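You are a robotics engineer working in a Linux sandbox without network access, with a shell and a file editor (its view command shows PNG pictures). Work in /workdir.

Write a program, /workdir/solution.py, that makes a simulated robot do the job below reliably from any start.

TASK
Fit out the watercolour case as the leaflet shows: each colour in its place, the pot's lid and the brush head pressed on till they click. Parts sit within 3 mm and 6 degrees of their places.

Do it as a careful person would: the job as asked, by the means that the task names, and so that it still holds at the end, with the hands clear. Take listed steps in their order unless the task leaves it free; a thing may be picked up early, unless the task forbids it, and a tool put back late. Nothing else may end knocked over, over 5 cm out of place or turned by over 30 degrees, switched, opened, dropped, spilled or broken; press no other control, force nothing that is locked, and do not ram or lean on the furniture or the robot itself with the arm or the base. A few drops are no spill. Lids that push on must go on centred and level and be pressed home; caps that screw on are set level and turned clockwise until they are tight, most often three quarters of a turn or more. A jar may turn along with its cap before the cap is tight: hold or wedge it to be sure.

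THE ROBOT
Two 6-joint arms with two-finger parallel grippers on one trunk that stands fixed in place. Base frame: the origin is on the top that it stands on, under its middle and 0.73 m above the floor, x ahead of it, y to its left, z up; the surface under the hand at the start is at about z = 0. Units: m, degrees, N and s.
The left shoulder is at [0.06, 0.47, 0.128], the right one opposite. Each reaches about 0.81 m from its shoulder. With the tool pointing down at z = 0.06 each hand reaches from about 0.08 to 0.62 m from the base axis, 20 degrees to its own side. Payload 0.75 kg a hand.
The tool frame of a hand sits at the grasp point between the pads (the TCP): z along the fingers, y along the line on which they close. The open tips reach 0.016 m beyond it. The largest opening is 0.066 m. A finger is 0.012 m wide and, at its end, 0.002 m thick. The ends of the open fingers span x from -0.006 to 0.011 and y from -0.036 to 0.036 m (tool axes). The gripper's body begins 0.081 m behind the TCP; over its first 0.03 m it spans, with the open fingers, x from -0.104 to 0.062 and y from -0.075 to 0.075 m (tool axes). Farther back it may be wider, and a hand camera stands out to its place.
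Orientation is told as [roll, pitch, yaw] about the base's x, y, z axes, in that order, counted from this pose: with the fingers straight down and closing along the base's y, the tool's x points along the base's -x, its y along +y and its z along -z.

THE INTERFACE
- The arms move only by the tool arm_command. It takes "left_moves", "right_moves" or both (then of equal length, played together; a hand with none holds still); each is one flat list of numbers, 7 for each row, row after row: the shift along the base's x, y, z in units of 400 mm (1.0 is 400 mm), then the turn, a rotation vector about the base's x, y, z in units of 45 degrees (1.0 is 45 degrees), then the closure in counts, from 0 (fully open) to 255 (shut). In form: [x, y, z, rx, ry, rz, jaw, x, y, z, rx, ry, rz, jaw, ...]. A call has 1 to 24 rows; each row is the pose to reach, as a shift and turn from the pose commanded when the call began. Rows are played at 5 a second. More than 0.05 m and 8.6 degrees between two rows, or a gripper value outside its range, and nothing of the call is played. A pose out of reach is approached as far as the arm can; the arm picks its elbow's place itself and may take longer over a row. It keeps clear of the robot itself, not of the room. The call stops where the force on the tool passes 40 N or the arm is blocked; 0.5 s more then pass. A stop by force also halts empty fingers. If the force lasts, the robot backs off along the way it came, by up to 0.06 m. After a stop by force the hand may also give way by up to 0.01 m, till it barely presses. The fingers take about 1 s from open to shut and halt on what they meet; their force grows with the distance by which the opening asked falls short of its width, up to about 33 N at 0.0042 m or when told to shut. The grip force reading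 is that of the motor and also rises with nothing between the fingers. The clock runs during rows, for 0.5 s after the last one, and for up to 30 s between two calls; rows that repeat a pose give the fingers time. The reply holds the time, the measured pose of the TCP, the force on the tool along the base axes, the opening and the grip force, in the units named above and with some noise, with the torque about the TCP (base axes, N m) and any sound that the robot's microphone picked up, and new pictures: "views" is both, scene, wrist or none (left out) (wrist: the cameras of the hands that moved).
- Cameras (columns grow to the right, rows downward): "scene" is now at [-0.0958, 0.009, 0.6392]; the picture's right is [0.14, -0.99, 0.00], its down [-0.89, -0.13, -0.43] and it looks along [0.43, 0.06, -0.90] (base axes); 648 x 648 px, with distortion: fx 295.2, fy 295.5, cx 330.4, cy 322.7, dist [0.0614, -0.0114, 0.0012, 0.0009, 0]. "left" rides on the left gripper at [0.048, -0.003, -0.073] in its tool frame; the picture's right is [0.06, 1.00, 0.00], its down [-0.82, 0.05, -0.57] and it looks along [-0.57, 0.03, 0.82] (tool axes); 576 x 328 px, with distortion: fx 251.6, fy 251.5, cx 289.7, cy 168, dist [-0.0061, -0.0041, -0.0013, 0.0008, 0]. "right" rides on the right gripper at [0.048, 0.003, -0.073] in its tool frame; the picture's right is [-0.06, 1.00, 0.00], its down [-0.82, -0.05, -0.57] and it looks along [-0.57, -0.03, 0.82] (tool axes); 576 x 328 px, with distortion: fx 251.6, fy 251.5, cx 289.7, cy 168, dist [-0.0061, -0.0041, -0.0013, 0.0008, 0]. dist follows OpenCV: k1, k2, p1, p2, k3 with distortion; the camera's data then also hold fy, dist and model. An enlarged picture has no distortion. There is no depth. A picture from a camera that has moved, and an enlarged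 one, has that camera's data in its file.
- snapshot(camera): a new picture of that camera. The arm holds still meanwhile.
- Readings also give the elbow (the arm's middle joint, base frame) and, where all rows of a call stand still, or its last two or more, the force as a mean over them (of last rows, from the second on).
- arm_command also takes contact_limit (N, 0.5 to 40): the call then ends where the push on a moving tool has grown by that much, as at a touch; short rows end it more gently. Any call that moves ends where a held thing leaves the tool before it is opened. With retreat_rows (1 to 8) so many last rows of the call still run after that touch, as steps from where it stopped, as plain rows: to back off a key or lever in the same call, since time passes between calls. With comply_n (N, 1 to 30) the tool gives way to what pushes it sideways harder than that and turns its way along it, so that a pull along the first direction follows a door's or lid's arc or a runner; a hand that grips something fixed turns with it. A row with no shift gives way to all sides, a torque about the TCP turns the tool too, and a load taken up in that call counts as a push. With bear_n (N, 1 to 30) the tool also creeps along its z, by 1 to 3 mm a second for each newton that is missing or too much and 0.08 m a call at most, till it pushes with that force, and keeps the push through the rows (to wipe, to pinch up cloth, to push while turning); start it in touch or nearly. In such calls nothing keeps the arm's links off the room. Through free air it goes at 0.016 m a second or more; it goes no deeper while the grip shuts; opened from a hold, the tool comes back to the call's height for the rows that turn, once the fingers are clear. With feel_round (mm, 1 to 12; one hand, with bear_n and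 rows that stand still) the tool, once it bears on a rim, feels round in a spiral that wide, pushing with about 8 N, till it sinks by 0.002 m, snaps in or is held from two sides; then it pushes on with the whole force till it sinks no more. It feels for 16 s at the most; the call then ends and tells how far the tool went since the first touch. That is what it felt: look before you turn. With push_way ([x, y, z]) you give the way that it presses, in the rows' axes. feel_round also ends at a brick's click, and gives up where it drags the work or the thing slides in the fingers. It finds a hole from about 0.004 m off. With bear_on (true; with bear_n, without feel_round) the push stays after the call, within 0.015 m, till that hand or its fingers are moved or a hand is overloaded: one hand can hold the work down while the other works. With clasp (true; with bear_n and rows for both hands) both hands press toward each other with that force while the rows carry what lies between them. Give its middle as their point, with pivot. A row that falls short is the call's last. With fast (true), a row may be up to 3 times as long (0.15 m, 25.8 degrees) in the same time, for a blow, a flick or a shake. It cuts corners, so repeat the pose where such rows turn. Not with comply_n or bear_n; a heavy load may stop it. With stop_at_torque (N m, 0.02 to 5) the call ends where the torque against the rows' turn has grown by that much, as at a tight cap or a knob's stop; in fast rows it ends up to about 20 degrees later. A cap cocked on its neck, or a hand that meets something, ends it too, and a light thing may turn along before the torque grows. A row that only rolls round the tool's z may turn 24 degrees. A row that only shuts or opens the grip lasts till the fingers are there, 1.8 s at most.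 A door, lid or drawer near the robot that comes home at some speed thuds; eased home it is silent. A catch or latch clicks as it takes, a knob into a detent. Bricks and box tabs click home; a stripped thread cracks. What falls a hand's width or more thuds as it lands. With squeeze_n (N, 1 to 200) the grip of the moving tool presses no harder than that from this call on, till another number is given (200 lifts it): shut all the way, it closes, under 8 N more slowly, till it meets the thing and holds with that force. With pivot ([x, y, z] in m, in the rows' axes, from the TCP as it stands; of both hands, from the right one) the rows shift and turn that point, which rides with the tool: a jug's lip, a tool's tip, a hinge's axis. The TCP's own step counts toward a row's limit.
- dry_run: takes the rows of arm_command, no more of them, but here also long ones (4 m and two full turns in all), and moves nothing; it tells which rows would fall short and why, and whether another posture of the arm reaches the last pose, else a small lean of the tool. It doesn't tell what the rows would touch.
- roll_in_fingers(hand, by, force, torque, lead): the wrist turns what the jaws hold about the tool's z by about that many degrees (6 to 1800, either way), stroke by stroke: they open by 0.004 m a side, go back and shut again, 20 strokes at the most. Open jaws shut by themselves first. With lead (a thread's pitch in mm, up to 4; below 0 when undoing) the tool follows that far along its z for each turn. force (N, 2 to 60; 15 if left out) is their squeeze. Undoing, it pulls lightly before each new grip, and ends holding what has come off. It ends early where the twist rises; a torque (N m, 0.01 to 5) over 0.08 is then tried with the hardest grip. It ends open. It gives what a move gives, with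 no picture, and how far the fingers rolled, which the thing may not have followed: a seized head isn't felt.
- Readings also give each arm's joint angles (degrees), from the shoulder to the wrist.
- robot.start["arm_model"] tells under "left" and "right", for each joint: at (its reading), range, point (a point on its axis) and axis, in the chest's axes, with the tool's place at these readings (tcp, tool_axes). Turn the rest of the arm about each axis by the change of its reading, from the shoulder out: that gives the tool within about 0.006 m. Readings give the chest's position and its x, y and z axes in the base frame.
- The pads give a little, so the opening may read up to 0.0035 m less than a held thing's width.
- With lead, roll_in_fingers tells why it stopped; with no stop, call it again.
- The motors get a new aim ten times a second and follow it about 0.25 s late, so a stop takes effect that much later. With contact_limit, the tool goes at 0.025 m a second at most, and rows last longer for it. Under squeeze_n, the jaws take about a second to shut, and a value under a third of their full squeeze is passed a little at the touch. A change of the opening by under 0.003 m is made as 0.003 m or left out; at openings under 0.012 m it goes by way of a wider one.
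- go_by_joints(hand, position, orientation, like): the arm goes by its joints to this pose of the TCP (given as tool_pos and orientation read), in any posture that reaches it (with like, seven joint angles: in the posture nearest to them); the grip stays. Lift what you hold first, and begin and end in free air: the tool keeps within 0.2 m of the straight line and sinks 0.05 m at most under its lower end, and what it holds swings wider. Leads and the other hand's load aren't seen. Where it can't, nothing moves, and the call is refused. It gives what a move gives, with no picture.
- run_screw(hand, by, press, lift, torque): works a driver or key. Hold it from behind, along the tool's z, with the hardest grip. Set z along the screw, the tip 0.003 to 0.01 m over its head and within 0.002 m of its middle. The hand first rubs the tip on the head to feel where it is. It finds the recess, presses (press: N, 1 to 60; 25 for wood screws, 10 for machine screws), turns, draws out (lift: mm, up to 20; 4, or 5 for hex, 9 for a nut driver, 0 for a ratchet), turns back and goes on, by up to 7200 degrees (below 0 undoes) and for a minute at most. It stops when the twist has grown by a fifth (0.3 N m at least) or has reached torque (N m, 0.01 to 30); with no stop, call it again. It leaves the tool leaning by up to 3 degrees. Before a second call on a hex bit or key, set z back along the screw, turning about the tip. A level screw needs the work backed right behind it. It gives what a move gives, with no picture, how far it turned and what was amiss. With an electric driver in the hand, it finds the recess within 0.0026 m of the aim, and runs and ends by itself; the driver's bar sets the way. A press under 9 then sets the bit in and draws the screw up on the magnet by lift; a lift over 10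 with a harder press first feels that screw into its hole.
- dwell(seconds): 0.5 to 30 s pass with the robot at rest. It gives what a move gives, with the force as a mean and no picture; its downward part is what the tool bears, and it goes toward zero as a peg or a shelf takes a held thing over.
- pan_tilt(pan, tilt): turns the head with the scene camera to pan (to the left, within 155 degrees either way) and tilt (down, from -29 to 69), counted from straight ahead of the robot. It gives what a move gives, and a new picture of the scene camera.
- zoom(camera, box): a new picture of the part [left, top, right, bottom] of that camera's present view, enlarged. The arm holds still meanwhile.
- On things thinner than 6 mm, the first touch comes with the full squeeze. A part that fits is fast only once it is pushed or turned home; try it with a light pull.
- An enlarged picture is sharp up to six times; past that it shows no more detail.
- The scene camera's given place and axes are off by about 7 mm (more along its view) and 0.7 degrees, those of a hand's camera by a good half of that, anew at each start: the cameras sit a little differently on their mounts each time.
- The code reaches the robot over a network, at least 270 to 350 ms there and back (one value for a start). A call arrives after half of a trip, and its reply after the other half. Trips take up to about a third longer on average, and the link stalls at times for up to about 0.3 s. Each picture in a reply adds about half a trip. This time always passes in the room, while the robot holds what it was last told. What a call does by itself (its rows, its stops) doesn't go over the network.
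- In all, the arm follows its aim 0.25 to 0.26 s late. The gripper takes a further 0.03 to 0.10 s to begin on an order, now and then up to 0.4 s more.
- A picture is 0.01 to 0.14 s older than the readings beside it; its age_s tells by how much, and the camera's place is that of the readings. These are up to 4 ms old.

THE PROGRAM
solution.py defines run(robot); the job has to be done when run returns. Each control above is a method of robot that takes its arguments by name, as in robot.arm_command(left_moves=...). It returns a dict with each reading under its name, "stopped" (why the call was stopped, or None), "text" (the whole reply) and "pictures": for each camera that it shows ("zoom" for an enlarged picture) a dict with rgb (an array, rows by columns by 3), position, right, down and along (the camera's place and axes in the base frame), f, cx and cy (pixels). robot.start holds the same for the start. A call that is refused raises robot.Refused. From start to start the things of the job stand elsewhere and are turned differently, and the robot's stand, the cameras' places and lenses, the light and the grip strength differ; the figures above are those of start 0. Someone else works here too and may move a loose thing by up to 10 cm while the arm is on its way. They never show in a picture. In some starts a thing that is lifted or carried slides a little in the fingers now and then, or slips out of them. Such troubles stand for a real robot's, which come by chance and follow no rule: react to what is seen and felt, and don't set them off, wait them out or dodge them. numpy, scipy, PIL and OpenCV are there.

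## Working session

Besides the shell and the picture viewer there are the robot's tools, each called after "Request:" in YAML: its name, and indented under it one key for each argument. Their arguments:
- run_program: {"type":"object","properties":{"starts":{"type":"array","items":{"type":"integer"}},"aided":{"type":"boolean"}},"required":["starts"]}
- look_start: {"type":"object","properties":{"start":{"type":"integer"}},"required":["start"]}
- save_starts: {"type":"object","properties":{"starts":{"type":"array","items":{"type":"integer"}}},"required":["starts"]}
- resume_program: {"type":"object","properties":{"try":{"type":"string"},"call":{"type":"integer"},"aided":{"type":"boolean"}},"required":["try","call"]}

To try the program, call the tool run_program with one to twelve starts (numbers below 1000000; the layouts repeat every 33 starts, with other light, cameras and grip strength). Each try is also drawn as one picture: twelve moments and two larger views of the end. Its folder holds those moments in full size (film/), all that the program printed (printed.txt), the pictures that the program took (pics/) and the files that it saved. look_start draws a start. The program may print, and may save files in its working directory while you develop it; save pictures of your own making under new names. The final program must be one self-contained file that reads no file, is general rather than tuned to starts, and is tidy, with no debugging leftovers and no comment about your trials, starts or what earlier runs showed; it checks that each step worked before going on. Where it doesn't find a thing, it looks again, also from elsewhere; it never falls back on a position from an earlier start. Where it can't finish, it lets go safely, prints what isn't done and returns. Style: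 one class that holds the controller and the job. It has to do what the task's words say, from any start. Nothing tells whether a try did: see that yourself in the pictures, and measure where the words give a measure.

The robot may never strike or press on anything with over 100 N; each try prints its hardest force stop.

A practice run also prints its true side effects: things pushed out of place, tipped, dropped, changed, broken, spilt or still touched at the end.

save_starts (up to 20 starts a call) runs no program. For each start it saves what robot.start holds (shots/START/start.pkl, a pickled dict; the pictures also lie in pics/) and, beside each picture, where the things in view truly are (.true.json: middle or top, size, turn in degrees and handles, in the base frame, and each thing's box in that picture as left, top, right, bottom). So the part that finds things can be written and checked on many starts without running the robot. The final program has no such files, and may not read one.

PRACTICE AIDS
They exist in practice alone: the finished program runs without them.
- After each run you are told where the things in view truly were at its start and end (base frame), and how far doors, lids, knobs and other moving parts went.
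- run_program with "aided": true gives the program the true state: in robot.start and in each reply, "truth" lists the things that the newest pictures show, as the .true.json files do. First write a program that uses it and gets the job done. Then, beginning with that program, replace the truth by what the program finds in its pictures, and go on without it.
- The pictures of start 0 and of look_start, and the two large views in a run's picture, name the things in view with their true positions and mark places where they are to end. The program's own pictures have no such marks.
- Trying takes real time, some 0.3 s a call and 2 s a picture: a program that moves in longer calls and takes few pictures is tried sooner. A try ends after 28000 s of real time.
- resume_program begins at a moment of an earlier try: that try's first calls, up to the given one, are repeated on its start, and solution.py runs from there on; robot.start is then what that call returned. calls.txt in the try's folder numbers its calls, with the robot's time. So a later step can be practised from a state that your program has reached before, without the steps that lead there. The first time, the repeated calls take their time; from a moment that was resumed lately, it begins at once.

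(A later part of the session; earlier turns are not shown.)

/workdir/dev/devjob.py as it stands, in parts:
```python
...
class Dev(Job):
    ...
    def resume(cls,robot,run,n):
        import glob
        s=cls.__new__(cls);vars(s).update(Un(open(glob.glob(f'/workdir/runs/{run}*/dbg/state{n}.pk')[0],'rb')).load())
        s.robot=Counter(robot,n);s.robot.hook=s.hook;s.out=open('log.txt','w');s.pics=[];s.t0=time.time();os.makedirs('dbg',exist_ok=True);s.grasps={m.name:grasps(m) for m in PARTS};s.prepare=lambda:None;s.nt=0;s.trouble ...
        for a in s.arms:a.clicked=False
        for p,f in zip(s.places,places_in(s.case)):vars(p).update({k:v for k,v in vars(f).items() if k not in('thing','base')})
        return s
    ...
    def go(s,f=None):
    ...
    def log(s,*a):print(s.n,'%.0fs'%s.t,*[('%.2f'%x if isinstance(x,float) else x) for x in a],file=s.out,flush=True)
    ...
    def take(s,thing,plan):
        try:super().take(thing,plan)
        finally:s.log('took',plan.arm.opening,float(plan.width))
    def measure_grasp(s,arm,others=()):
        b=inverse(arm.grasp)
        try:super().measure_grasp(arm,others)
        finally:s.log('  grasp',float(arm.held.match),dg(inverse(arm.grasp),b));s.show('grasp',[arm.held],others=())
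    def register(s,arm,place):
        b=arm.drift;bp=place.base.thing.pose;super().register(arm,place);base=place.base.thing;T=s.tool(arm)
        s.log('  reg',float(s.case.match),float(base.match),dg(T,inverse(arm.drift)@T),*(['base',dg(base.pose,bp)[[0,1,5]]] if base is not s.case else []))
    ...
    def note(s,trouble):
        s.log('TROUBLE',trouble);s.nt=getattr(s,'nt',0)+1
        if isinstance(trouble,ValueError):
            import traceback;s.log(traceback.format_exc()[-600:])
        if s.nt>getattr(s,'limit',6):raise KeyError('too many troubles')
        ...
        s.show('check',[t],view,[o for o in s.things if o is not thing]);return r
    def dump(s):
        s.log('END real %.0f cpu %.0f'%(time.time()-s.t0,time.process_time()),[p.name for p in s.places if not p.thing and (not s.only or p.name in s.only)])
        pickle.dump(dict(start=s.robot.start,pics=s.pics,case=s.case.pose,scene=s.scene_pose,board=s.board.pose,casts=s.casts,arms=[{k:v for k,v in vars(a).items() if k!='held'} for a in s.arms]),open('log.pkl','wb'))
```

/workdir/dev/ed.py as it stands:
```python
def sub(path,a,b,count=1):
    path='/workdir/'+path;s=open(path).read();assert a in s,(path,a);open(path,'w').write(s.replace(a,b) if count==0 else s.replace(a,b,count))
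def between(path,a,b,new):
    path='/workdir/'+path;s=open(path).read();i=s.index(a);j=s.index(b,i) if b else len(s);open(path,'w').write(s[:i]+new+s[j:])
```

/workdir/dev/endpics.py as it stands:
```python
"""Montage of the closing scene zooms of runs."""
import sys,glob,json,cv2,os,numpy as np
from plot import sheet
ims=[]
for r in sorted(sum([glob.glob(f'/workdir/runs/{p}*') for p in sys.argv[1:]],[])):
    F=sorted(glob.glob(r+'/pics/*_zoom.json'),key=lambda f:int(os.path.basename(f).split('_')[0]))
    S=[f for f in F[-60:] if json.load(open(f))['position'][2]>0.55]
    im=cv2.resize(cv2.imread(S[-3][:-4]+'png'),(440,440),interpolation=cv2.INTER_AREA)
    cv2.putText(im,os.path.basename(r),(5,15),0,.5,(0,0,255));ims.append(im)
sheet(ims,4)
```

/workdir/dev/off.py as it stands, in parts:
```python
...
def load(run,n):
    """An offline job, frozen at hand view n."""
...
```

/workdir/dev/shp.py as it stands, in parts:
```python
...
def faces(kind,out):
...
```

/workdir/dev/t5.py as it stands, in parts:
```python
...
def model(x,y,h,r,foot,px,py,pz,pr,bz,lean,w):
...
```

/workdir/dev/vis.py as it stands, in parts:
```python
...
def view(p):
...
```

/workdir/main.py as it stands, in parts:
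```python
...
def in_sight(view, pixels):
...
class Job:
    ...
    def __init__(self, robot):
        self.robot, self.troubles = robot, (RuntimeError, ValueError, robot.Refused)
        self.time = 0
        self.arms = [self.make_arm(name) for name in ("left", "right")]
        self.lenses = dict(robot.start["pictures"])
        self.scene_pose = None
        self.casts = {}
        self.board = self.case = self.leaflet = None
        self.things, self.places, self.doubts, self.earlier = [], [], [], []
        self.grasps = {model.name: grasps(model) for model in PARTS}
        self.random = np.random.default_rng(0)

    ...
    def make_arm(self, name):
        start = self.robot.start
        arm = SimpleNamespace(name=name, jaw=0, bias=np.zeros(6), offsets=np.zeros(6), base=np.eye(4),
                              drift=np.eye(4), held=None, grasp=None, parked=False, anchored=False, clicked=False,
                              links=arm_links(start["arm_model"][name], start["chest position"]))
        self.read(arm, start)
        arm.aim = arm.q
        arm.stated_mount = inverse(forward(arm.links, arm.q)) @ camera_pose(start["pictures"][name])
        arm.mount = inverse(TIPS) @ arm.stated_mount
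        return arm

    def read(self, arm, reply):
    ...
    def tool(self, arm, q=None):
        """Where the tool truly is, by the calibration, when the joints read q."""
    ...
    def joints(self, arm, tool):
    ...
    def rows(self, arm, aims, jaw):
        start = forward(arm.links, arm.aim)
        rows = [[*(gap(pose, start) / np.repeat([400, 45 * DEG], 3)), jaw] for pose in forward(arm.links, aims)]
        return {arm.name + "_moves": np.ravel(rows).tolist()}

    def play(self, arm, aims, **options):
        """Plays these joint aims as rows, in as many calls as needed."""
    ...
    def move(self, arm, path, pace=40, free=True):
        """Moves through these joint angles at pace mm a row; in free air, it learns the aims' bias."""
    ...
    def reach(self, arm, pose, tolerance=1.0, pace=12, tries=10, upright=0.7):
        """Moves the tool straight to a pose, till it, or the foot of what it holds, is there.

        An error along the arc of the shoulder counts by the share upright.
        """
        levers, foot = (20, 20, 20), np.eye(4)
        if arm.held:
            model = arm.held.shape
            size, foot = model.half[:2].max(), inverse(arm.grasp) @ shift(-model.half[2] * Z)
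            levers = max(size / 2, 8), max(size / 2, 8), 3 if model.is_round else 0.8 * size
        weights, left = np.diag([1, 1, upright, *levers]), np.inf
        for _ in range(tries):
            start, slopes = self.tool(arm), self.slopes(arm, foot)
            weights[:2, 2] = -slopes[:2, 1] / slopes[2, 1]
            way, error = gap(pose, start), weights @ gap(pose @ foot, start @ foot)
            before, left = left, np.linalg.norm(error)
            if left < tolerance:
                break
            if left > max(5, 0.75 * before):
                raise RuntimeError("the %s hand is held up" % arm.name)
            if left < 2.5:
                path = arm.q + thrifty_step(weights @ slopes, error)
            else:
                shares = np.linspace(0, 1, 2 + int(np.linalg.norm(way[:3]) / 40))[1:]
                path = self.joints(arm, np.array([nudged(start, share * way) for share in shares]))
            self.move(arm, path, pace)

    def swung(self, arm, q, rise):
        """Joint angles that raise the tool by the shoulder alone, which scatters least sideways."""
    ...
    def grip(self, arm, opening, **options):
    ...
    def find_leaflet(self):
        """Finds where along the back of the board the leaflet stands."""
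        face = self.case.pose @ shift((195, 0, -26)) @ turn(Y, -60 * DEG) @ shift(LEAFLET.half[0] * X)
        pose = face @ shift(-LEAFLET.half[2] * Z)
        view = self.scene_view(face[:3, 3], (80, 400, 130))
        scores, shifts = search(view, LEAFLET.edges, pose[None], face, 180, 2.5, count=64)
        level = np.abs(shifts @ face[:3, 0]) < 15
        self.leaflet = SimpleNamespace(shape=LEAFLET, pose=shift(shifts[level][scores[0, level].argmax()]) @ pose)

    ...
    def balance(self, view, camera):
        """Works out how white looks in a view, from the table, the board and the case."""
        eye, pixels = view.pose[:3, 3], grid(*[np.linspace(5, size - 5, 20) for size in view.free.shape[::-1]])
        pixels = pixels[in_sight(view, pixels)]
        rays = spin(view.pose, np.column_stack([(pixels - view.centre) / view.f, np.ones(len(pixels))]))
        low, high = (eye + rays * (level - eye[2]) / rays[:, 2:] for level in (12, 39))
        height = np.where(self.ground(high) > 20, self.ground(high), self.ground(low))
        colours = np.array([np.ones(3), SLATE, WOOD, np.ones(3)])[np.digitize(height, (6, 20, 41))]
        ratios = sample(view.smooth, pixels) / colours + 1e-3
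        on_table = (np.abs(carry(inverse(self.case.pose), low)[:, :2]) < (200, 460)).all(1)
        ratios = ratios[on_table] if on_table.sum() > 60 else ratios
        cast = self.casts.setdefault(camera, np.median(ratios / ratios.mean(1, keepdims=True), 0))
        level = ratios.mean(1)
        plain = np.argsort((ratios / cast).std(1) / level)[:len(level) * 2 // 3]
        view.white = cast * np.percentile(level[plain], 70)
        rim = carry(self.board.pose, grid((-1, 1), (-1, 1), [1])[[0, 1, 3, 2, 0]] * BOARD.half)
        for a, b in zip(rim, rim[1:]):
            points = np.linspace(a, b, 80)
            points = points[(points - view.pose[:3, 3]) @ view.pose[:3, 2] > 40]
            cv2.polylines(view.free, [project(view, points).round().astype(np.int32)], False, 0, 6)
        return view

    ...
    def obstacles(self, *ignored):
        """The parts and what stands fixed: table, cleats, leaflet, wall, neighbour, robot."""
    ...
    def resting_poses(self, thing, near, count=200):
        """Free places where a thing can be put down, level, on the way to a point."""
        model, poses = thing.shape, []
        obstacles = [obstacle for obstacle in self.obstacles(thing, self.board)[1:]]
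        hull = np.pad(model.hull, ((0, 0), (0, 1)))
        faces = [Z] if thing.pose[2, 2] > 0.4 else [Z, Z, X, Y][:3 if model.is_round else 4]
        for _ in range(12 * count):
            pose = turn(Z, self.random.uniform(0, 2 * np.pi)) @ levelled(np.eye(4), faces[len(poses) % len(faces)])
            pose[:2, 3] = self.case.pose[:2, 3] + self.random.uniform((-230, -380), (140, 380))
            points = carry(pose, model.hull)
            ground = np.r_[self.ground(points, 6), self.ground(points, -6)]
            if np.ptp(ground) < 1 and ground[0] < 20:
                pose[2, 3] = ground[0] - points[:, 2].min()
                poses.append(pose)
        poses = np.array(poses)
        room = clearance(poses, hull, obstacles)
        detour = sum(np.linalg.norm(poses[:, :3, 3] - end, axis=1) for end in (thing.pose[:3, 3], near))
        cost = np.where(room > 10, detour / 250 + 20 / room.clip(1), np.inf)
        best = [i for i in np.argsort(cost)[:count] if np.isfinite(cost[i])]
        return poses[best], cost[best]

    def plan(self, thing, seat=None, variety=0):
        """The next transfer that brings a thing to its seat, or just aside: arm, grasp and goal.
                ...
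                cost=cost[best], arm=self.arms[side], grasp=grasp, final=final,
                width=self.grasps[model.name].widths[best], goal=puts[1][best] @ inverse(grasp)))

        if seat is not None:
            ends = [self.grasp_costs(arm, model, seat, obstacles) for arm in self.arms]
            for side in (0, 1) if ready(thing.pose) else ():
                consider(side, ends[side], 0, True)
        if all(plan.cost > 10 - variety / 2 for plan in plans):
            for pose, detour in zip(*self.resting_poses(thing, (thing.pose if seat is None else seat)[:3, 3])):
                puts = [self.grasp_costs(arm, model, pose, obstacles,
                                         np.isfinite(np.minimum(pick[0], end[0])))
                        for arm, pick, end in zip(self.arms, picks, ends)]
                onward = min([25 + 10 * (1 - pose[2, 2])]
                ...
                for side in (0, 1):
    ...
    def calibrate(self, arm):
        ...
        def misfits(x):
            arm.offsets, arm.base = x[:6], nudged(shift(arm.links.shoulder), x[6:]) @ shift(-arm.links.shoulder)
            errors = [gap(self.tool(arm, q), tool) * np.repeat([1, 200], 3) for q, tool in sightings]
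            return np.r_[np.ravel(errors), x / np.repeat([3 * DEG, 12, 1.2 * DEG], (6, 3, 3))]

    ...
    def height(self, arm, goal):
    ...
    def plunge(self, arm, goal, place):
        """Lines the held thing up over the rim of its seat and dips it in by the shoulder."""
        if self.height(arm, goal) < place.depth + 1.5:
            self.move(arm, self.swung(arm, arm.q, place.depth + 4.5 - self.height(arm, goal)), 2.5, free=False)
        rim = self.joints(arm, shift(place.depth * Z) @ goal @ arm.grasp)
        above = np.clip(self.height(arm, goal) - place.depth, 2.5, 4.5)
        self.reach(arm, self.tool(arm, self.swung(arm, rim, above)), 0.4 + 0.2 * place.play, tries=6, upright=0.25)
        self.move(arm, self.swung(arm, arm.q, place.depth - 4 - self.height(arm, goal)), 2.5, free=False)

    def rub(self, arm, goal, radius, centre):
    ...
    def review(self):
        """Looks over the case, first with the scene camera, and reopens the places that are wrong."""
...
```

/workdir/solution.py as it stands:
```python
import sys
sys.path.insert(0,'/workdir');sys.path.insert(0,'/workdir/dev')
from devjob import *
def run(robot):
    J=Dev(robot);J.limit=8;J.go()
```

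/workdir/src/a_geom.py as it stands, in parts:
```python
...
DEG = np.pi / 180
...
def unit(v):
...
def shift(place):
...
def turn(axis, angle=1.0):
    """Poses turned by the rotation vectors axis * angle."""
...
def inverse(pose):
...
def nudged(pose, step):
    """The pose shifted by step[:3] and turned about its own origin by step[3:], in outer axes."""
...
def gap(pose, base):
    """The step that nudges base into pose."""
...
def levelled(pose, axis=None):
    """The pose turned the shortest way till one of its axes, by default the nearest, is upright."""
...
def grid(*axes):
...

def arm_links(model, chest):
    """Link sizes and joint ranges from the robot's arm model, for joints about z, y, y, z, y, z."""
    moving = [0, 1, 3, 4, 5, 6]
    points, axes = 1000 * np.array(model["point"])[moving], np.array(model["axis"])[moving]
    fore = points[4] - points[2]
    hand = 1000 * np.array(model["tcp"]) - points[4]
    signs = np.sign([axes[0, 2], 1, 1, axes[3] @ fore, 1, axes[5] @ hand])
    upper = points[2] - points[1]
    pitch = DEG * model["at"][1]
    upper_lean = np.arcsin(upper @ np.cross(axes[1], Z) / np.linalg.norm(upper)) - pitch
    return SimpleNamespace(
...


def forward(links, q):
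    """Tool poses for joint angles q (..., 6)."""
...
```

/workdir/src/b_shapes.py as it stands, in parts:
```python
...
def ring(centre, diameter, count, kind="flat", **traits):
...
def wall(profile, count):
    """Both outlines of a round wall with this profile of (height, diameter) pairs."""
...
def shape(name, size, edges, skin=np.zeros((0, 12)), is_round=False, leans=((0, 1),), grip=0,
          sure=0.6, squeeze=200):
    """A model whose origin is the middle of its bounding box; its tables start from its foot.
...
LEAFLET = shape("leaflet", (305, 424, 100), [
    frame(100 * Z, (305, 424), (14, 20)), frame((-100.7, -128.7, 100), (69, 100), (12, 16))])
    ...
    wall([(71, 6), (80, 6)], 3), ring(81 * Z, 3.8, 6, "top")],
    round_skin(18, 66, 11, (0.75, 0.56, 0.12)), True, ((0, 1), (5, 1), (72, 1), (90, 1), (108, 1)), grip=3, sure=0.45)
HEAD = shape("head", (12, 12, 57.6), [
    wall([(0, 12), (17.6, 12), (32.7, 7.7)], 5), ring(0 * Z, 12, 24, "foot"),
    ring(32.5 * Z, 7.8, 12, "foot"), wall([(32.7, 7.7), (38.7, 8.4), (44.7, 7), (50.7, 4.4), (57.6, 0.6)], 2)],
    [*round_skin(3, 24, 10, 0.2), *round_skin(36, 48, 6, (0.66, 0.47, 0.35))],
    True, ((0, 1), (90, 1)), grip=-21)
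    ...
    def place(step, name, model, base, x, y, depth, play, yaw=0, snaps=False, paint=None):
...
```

```bash
cd /workdir/dev; cat > /tmp/e1.py <<'EOF'
from ed import *
between('src/a_geom.py','def arm_links(','def forward(','''def arm_links(model, chest):
    """Link sizes from the robot's arm model, for joints that turn about z, y, y, z, y, z."""
    shoulder, elbow, wrist = 1000 * np.array(model["point"])[[1, 3, 5]]
    upper, fore, hand = elbow - shoulder, wrist - elbow, 1000 * np.array(model["tcp"]) - wrist
    lean = np.arcsin(unit(upper) @ np.cross(model["axis"][1], Z)) - DEG * model["at"][1]
    return SimpleNamespace(shoulder=1000 * np.array(chest) + shoulder, upper=np.linalg.norm(upper),
                           upper_lean=lean, fore=np.linalg.norm(fore), hand=np.linalg.norm(hand))


''')
sub('src/b_shapes.py','''(0.75, 0.56, 0.12)), True, ((0, 1), (5, 1)''','''(0.75, 0.56, 0.12)),
    True, ((0, 1), (5, 1)''')
sub('src/b_shapes.py','''    ring(32.5 * Z, 7.8, 12, "foot"), wall(''','''    ring(32.5 * Z, 7.8, 12, "foot"),
    wall(''')
sub('src/e_job.py','''                              drift=np.eye(4), held=None, grasp=None, parked=False, anchored=False, clicked=False,
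''','''                              drift=np.eye(4), held=None, grasp=None, width=0,
                              parked=False, anchored=False, clicked=False,
''')
sub('src/e_job.py','''        rows = [[*(gap(pose, start) / np.repeat([400, 45 * DEG], 3)), jaw] for pose in forward(arm.links, aims)]
''','''        units = np.repeat([400, 45 * DEG], 3)
        rows = [[*(gap(pose, start) / units), jaw] for pose in forward(arm.links, aims)]
''')
sub('src/e_job.py','''        self.leaflet = SimpleNamespace(shape=LEAFLET, pose=shift(shifts[level][scores[0, level].argmax()]) @ pose)''','''        best = shifts[level][scores[0, level].argmax()]
        self.leaflet = SimpleNamespace(shape=LEAFLET, pose=shift(best) @ pose)''')
sub('src/e_job.py','''        self.robot, self.troubles = robot, (RuntimeError, ValueError, robot.Refused)
        self.time = 0
''','''        self.robot, self.time = robot, 0
        self.troubles = RuntimeError, ValueError, IndexError, cv2.error, robot.Refused
''')
sub('src/f_detect.py','''        eye, pixels = view.pose[:3, 3], grid(*[np.linspace(5, size - 5, 20) for size in view.free.shape[::-1]])
        pixels = pixels[in_sight(view, pixels)]
''','''        pixels = grid(*[np.linspace(5, size - 5, 20) for size in view.free.shape[::-1]])
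        eye, pixels = view.pose[:3, 3], pixels[in_sight(view, pixels)]
''')
sub('src/g_plan.py','''        obstacles = [obstacle for obstacle in self.obstacles(thing, self.board)[1:]]
''','''        _table, *obstacles = self.obstacles(thing, self.board)
''')
sub('src/g_plan.py','''            pose = turn(Z, self.random.uniform(0, 2 * np.pi)) @ levelled(np.eye(4), faces[len(poses) % len(faces)])
''','''            face = faces[len(poses) % len(faces)]
            pose = turn(Z, self.random.uniform(0, 2 * np.pi)) @ levelled(np.eye(4), face)
''')
sub('src/g_plan.py','''            for pose, detour in zip(*self.resting_poses(thing, (thing.pose if seat is None else seat)[:3, 3])):
''','''            toward = (thing.pose if seat is None else seat)[:3, 3]
            for pose, detour in zip(*self.resting_poses(thing, toward)):
''')
sub('src/h_calibrate.py','''            arm.offsets, arm.base = x[:6], nudged(shift(arm.links.shoulder), x[6:]) @ shift(-arm.links.shoulder)
''','''            shoulder = shift(arm.links.shoulder)
            arm.offsets, arm.base = x[:6], nudged(shoulder, x[6:]) @ inverse(shoulder)
''')
sub('src/i_handle.py','''        if self.height(arm, goal) < place.depth + 1.5:
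            self.move(arm, self.swung(arm, arm.q, place.depth + 4.5 - self.height(arm, goal)), 2.5, free=False)
        rim = self.joints(arm, shift(place.depth * Z) @ goal @ arm.grasp)
        above = np.clip(self.height(arm, goal) - place.depth, 2.5, 4.5)
        self.reach(arm, self.tool(arm, self.swung(arm, rim, above)), 0.4 + 0.2 * place.play, tries=6, upright=0.25)
        self.move(arm, self.swung(arm, arm.q, place.depth - 4 - self.height(arm, goal)), 2.5, free=False)
''','''        rim = shift(place.depth * Z) @ goal
        if self.height(arm, rim) < 1.5:
            self.move(arm, self.swung(arm, arm.q, 4.5 - self.height(arm, rim)), 2.5, free=False)
        above = self.swung(arm, self.joints(arm, rim @ arm.grasp), np.clip(self.height(arm, rim), 2.5, 4.5))
        self.reach(arm, self.tool(arm, above), 0.4 + 0.2 * place.play, tries=6, upright=0.25)
        self.move(arm, self.swung(arm, arm.q, -4 - self.height(arm, rim)), 2.5, free=False)
''')
EOF
PYTHONPATH=. python3 /tmp/e1.py; cd ..; cat > build.sh <<'EOF'
#!/bin/bash
cd /workdir; python3 - <<'P'
import glob,re
s=''.join(open(f).read() for f in sorted(glob.glob('src/[a-z]_*.py')))
s=re.sub(r'\n+(# -{20,} \w[^\n]*\n)',r'\n\n\n\1',s)
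s=re.sub(r'\n+(class Job|def run\(robot)',r'\n\n\n\1',s)
open('main.py','w').write(s)
P
EOF
./build.sh; awk 'length>110{print FILENAME":"FNR": "length}' main.py; python3 - <<'EOF'
import sys,pickle,glob,numpy as np
sys.path.insert(0,'dev')
import main,main_036
st=pickle.load(open(glob.glob('shots/*/start.pkl')[0],'rb'))
for n in('left','right'):
    a=main.arm_links(st['arm_model'][n],st['chest position']);b=main_036.arm_links(st['arm_model'][n],st['chest position'])
    print({k:float(np.abs(v-getattr(b,k)).max()) for k,v in vars(a).items()})
EOF
grep -n -B3 -A2 "^class Job\|^def run\|^# ---" main.py | head -80; cp main.py solution.py
```

```text
{'shoulder': 0.0, 'upper': 0.0, 'upper_lean': 9.43689570931383e-16, 'fore': 0.0, 'hand': 0.0}
{'shoulder': 0.0, 'upper': 0.0, 'upper_lean': 2.9976021664879227e-15, 'fore': 0.0, 'hand': 0.0}
16-X, Y, Z = np.eye(3)
17-
18-
19:# ---------------------------------------------------------------- rigid motions
20-
21-def unit(v):
--
96-    return np.stack(np.meshgrid(*axes, indexing="ij"), -1).reshape(-1, len(axes)).astype(float)
97-
98-
99:# ---------------------------------------------------------------- arm kinematics
100-
101-def arm_links(model, chest):
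--
150-    return steps[np.argmin(((steps @ slopes.T - error) ** 2).sum(1) + (scatter ** 2).sum((1, 2)))]
151-
152-
153:# ---------------------------------------------------------------- edge models
154-# A row of an edge table: point, direction, the normals of the two faces that meet there, radius
155-# of rounding, side and slope (for the outline of a round wall), weight, and polarity (1 where
--
375-    return [*carriers, *pans, dish, block, pot, lid, handle, head]
376-
377-
378:# ---------------------------------------------------------------- pictures
379-
380-def camera_pose(picture):
--
667-    return thing.score > thing.shape.sure - 0.16
668-
669-
670:# ---------------------------------------------------------------- the gripper
671-# The tool frame used here lies between the fingertips: z along the fingers, y across them.
672-
--
773-    return room
774-
775-
776:class Job:
777-    """The robot's controller and the job."""
778-
--
1883-        print("Not done:", ", ".join(place.name for place in self.places if not place.thing) or "anything")
1884-
1885-
1886:def run(robot):
1887-    Job(robot).run()
```

Request:
run_program:
  starts: [66,67,68,69]

```text
start 66: the program ran to its end; ended at 2098 s after 1083 calls; force stops 0; side effects: none; picture: runs/037_start66/film.png
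truly, at the start (base frame, m): pan carrier middle [0.512, -0.074, 0.018], turned -91.0 degrees; pan carrier middle [0.185, -0.22, 0.013], turned -91.0 degrees; yellow paint pan middle [0.213, 0.203, 0.019], turned 167.0 degrees; orange paint pan middle [0.177, 0.283, 0.007], turned 138.0 degrees; red paint pan middle [0.3, 0.349, 0.019], turned -47.0 degrees; pink paint pan middle [0.394, 0.52, 0.007], turned -74.0 degrees; purple paint pan middle [0.209, 0.091, 0.019], turned 162.0 degrees; blue paint pan middle [0.259, 0.456, 0.019], turned -21.0 degrees; teal paint pan middle [0.226, 0.272, 0.019], turned 163.0 degrees; green paint pan middle [0.545, 0.379, 0.007], turned 55.0 degrees; beige paint pan middle [0.32, 0.455, 0.019], turned 7.0 degrees; brown paint pan middle [0.464, 0.502, 0.014], turned -58.0 degrees; grey paint pan middle [0.539, 0.423, 0.01], turned 154.0 degrees; black paint pan middle [0.388, 0.455, 0.019], turned 28.0 degrees; mixing dish middle [0.372, -0.171, 0.021], turned 10.0 degrees; blotting block middle [0.28, -0.168, 0.023], turned 167.0 degrees
truly, at the end (base frame, m): pan carrier middle [0.417, 0.121, 0.039], turned -90.0 degrees; pan carrier middle [0.357, 0.121, 0.039], turned 90.0 degrees; yellow paint pan middle [0.417, 0.186, 0.047], turned 90.0 degrees; orange paint pan middle [0.417, 0.16, 0.047], turned 89.0 degrees; red paint pan middle [0.417, 0.134, 0.047], turned -90.0 degrees; pink paint pan middle [0.417, 0.108, 0.047], turned 90.0 degrees; purple paint pan middle [0.417, 0.082, 0.047], turned 90.0 degrees; blue paint pan middle [0.417, 0.056, 0.047], turned 90.0 degrees; teal paint pan middle [0.357, 0.186, 0.047], turned 90.0 degrees; green paint pan middle [0.357, 0.16, 0.047], turned -90.0 degrees; beige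 paint pan middle [0.357, 0.134, 0.047], turned -90.0 degrees; brown paint pan middle [0.357, 0.108, 0.047], turned 90.0 degrees; grey paint pan middle [0.357, 0.082, 0.047], turned -90.0 degrees; black paint pan middle [0.357, 0.056, 0.047], turned -90.0 degrees; mixing dish middle [0.3, 0.17, 0.041], turned 58.0 degrees; blotting block middle [0.3, 0.094, 0.041], turned 90.0 degrees
Trying again: the right hand is held up
The case is fitted out.

start 67: the program ran to its end; ended at 1399 s after 821 calls; force stops 0; side effects: none; picture: runs/037_start67/film.png
truly, at the start (base frame, m): pan carrier middle [0.471, -0.199, 0.018], turned 82.0 degrees; pan carrier middle [0.405, -0.183, 0.018], turned -90.0 degrees; yellow paint pan middle [0.34, 0.5, 0.015], turned -145.0 degrees; orange paint pan middle [0.205, 0.328, 0.019], turned 159.0 degrees; red paint pan middle [0.539, 0.415, 0.007], turned 172.0 degrees; pink paint pan middle [0.242, 0.513, 0.007], turned 30.0 degrees; purple paint pan middle [0.389, 0.467, 0.019], turned 173.0 degrees; blue paint pan middle [0.389, 0.349, 0.019], turned -96.0 degrees; teal paint pan middle [0.221, 0.396, 0.019], turned 170.0 degrees; green paint pan middle [0.291, 0.453, 0.019], turned 76.0 degrees; beige paint pan middle [0.324, 0.26, 0.019], turned 42.0 degrees; brown paint pan middle [0.435, 0.471, 0.019], turned 10.0 degrees; grey paint pan middle [0.49, 0.406, 0.019], turned 25.0 degrees; black paint pan middle [0.163, 0.222, 0.007], turned 93.0 degrees; mixing dish middle [0.32, -0.135, 0.021], turned -169.0 degrees; blotting block middle [0.206, 0.141, 0.023], turned -31.0 degrees
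truly, at the end (base frame, m): pan carrier middle [0.358, 0.121, 0.039], turned 90.0 degrees; pan carrier middle [0.418, 0.12, 0.039], turned -90.0 degrees; yellow paint pan middle [0.418, 0.185, 0.047], turned 90.0 degrees; orange paint pan middle [0.418, 0.159, 0.047], turned 90.0 degrees; red paint pan middle [0.418, 0.133, 0.047], turned 90.0 degrees; pink paint pan middle [0.418, 0.107, 0.047], turned 91.0 degrees; purple paint pan middle [0.418, 0.081, 0.047], turned 90.0 degrees; blue paint pan middle [0.418, 0.055, 0.047], turned 90.0 degrees; teal paint pan middle [0.357, 0.186, 0.047], turned 90.0 degrees; green paint pan middle [0.357, 0.16, 0.047], turned 90.0 degrees; beige paint pan middle [0.357, 0.133, 0.047], turned -90.0 degrees; brown paint pan middle [0.358, 0.107, 0.047], turned -90.0 degrees; grey paint pan middle [0.358, 0.082, 0.047], turned -90.0 degrees; black paint pan middle [0.358, 0.055, 0.047], turned 90.0 degrees; mixing dish middle [0.3, 0.17, 0.04], turned -93.0 degrees; blotting block middle [0.301, 0.093, 0.041], turned -90.0 degrees
Trying again: the pan is not where it was
The case is fitted out.

start 68: the program ran to its end; ended at 1507 s after 870 calls; force stops 0; side effects: none; picture: runs/037_start68/film.png
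truly, at the start (base frame, m): pan carrier middle [0.522, -0.249, 0.018], turned 26.0 degrees; pan carrier middle [0.391, -0.242, 0.018], turned -98.0 degrees; yellow paint pan middle [0.457, 0.3, 0.019], turned -40.0 degrees; orange paint pan middle [0.525, 0.485, 0.017], turned -108.0 degrees; red paint pan middle [0.356, 0.498, 0.015], turned -180.0 degrees; pink paint pan middle [0.187, 0.346, 0.013], turned 114.0 degrees; purple paint pan middle [0.372, 0.285, 0.019], turned -78.0 degrees; blue paint pan middle [0.34, 0.438, 0.019], turned 152.0 degrees; teal paint pan middle [0.242, 0.514, 0.007], turned 128.0 degrees; green paint pan middle [0.418, 0.362, 0.019], turned -16.0 degrees; beige paint pan middle [0.209, 0.085, 0.019], turned 9.0 degrees; brown paint pan middle [0.202, 0.206, 0.019], turned 28.0 degrees; grey paint pan middle [0.159, 0.264, 0.007], turned -117.0 degrees; black paint pan middle [0.393, 0.546, 0.007], turned -142.0 degrees; mixing dish middle [0.32, -0.104, 0.021], turned -147.0 degrees; blotting block middle [0.176, -0.162, 0.017], turned -167.0 degrees
truly, at the end (base frame, m): pan carrier middle [0.357, 0.121, 0.039], turned 90.0 degrees; pan carrier middle [0.418, 0.12, 0.039], turned 90.0 degrees; yellow paint pan middle [0.417, 0.184, 0.047], turned -90.0 degrees; orange paint pan middle [0.418, 0.158, 0.047], turned 90.0 degrees; red paint pan middle [0.417, 0.132, 0.047], turned 90.0 degrees; pink paint pan middle [0.417, 0.107, 0.047], turned -90.0 degrees; purple paint pan middle [0.418, 0.081, 0.047], turned -90.0 degrees; blue paint pan middle [0.418, 0.055, 0.047], turned 90.0 degrees; teal paint pan middle [0.358, 0.185, 0.047], turned 90.0 degrees; green paint pan middle [0.357, 0.159, 0.047], turned -90.0 degrees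; beige paint pan middle [0.358, 0.134, 0.047], turned -91.0 degrees; brown paint pan middle [0.358, 0.107, 0.047], turned -90.0 degrees; grey paint pan middle [0.357, 0.082, 0.047], turned 90.0 degrees; black paint pan middle [0.357, 0.056, 0.047], turned 90.0 degrees; mixing dish middle [0.3, 0.17, 0.04], turned 94.0 degrees; blotting block middle [0.301, 0.095, 0.041], turned 90.0 degrees
The case is fitted out.

start 69: the program ran to its end; ended at 1478 s after 832 calls; force stops 0; side effects: none; picture: runs/037_start69/film.png
truly, at the start (base frame, m): pan carrier middle [0.531, -0.268, 0.017], turned -27.0 degrees; pan carrier middle [0.405, -0.233, 0.018], turned -90.0 degrees; yellow paint pan middle [0.504, 0.097, 0.019], turned 173.0 degrees; orange paint pan middle [0.336, 0.353, 0.019], turned 82.0 degrees; red paint pan middle [0.204, 0.212, 0.019], turned -15.0 degrees; pink paint pan middle [0.261, 0.308, 0.019], turned -131.0 degrees; purple paint pan middle [0.22, 0.261, 0.019], turned -113.0 degrees; blue paint pan middle [0.544, 0.35, 0.007], turned -2.0 degrees; teal paint pan middle [0.219, 0.441, 0.019], turned -10.0 degrees; green paint pan middle [0.164, 0.338, 0.007], turned -161.0 degrees; beige paint pan middle [0.487, 0.201, 0.019], turned 95.0 degrees; brown paint pan middle [0.547, 0.274, 0.007], turned -96.0 degrees; grey paint pan middle [0.363, 0.212, 0.019], turned -133.0 degrees; black paint pan middle [0.27, 0.228, 0.019], turned 176.0 degrees; mixing dish middle [0.211, -0.002, 0.021], turned 158.0 degrees; blotting block middle [0.18, -0.285, 0.017], turned -74.0 degrees
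truly, at the end (base frame, m): pan carrier middle [0.417, 0.071, 0.039], turned 90.0 degrees; pan carrier middle [0.357, 0.071, 0.039], turned 90.0 degrees; yellow paint pan middle [0.416, 0.136, 0.047], turned 90.0 degrees; orange paint pan middle [0.416, 0.11, 0.047], turned -90.0 degrees; red paint pan middle [0.416, 0.084, 0.047], turned 90.0 degrees; pink paint pan middle [0.417, 0.058, 0.047], turned -90.0 degrees; purple paint pan middle [0.417, 0.032, 0.047], turned 90.0 degrees; blue paint pan middle [0.417, 0.006, 0.047], turned -90.0 degrees; teal paint pan middle [0.357, 0.135, 0.047], turned -90.0 degrees; green paint pan middle [0.357, 0.11, 0.047], turned -90.0 degrees; beige paint pan middle [0.357, 0.084, 0.047], turned 90.0 degrees; brown paint pan middle [0.357, 0.057, 0.047], turned -90.0 degrees; grey paint pan middle [0.357, 0.032, 0.047], turned -90.0 degrees; black paint pan middle [0.357, 0.005, 0.047], turned -90.0 degrees; mixing dish middle [0.299, 0.12, 0.04], turned -143.0 degrees; blotting block middle [0.3, 0.044, 0.041], turned 90.0 degrees
Trying again: the left hand is held up
Trying again: the pan is not where it was
The case is fitted out.
```

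```bash
cd /workdir; cp solution.py dev/sol_037.py; cd dev; python3 endpics.py 037; grep -c "" ../runs/037_start66/calls.txt; grep -vE "arm_command$|zoom$" ../runs/037_start66/calls.txt | cut -d' ' -f4- | sort | uniq -c | head
```

```text
1083
     12 dry_run
      1 pan_tilt
```

View /tmp/a.png

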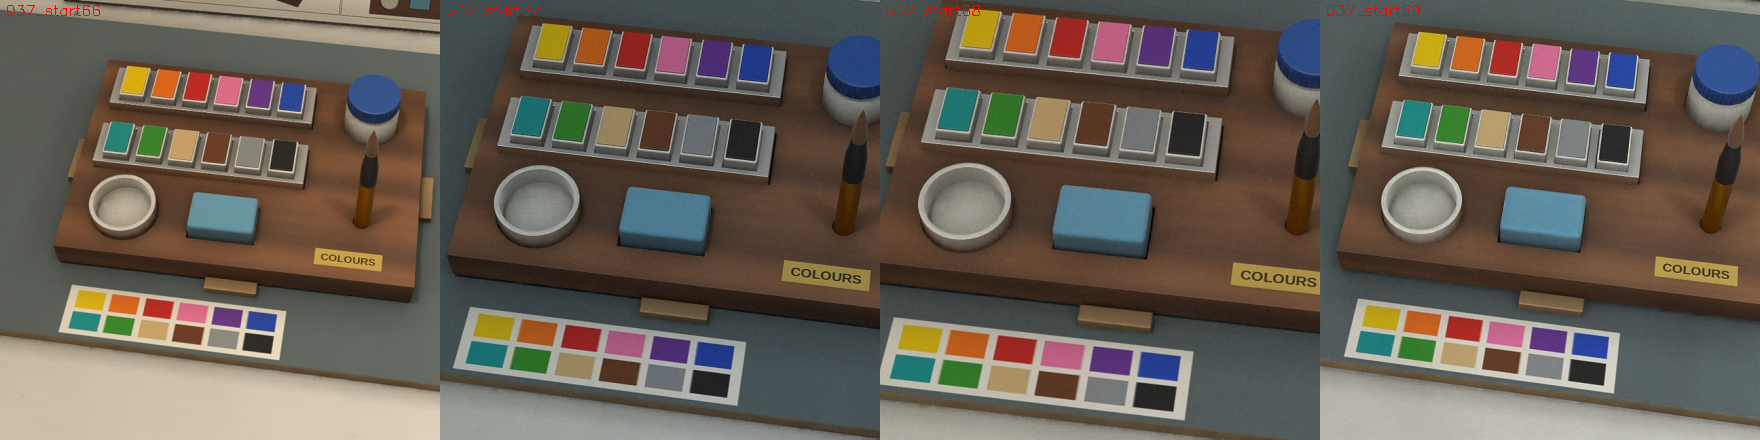

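```bash
cd /workdir/dev; cat > /tmp/e1.py <<'EOF'
from ed import *
sub('src/e_job.py','''        weights, left = np.diag([1, 1, upright, *levers]), np.inf
''','''        weights, left, stalls = np.diag([1, 1, upright, *levers]), np.inf, 0
''')
sub('src/e_job.py','''            if left > max(5, 0.75 * before):
                raise''','''            stalls += left > max(5, 0.75 * before)
            if stalls > 1:
                raise''')
sub('dev/devjob.py','''        finally:s.log('took',plan.arm.opening,float(plan.width))
''','''        finally:s.log('took',plan.arm.opening,float(plan.width))
        if thing.shape.name in s.drop:
            s.drop=[d for d in s.drop if d!=thing.shape.name];arm=plan.arm
            if s.drop_high:s.reach(arm,shift((10,10,s.drop_high))@s.tool(arm),5,10)
            s.grip(arm,plan.width+6);s.play(arm,np.array([arm.aim]*4));s.grip(arm,0);raise RuntimeError('DROP emulated')
    drop=();drop_high=0
''')
sub('dev/devjob.py',"s.troubles=(RuntimeError,ValueError,robot.Refused)","s.troubles=(RuntimeError,ValueError,IndexError,cv2.error,robot.Refused)")
sub('dev/devjob.py',"if isinstance(trouble,ValueError):","if isinstance(trouble,(ValueError,IndexError,cv2.error)):")
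sub('dev/devjob.py','''    def dump(s):''','''    def review(s):
        if s.only and any(not p.thing for p in s.places if p.name in s.only):return
        super().review()
        if s.only and all(p.thing for p in s.places if p.name in s.only):raise KeyError('done')
    def scene_view(s,centre,half):
        v=super().scene_view(centre,half);s.sv=getattr(s,'sv',0)+1;return v
    def dump(s):''')
EOF
PYTHONPATH=. python3 /tmp/e1.py; cd ..; ./build.sh; cat > solution.py <<'EOF'
import sys
sys.path.insert(0,'/workdir');sys.path.insert(0,'/workdir/dev')
from devjob import *
import main
def run(robot):
    main.TIME_LIMIT=1400
    J=Dev(robot);J.limit=6;J.only=['brush handle','brush head'];J.sweep=False;J.drop=['handle','head'];J.drop_high=5;J.go()
EOF
```

```text
(no output)
```

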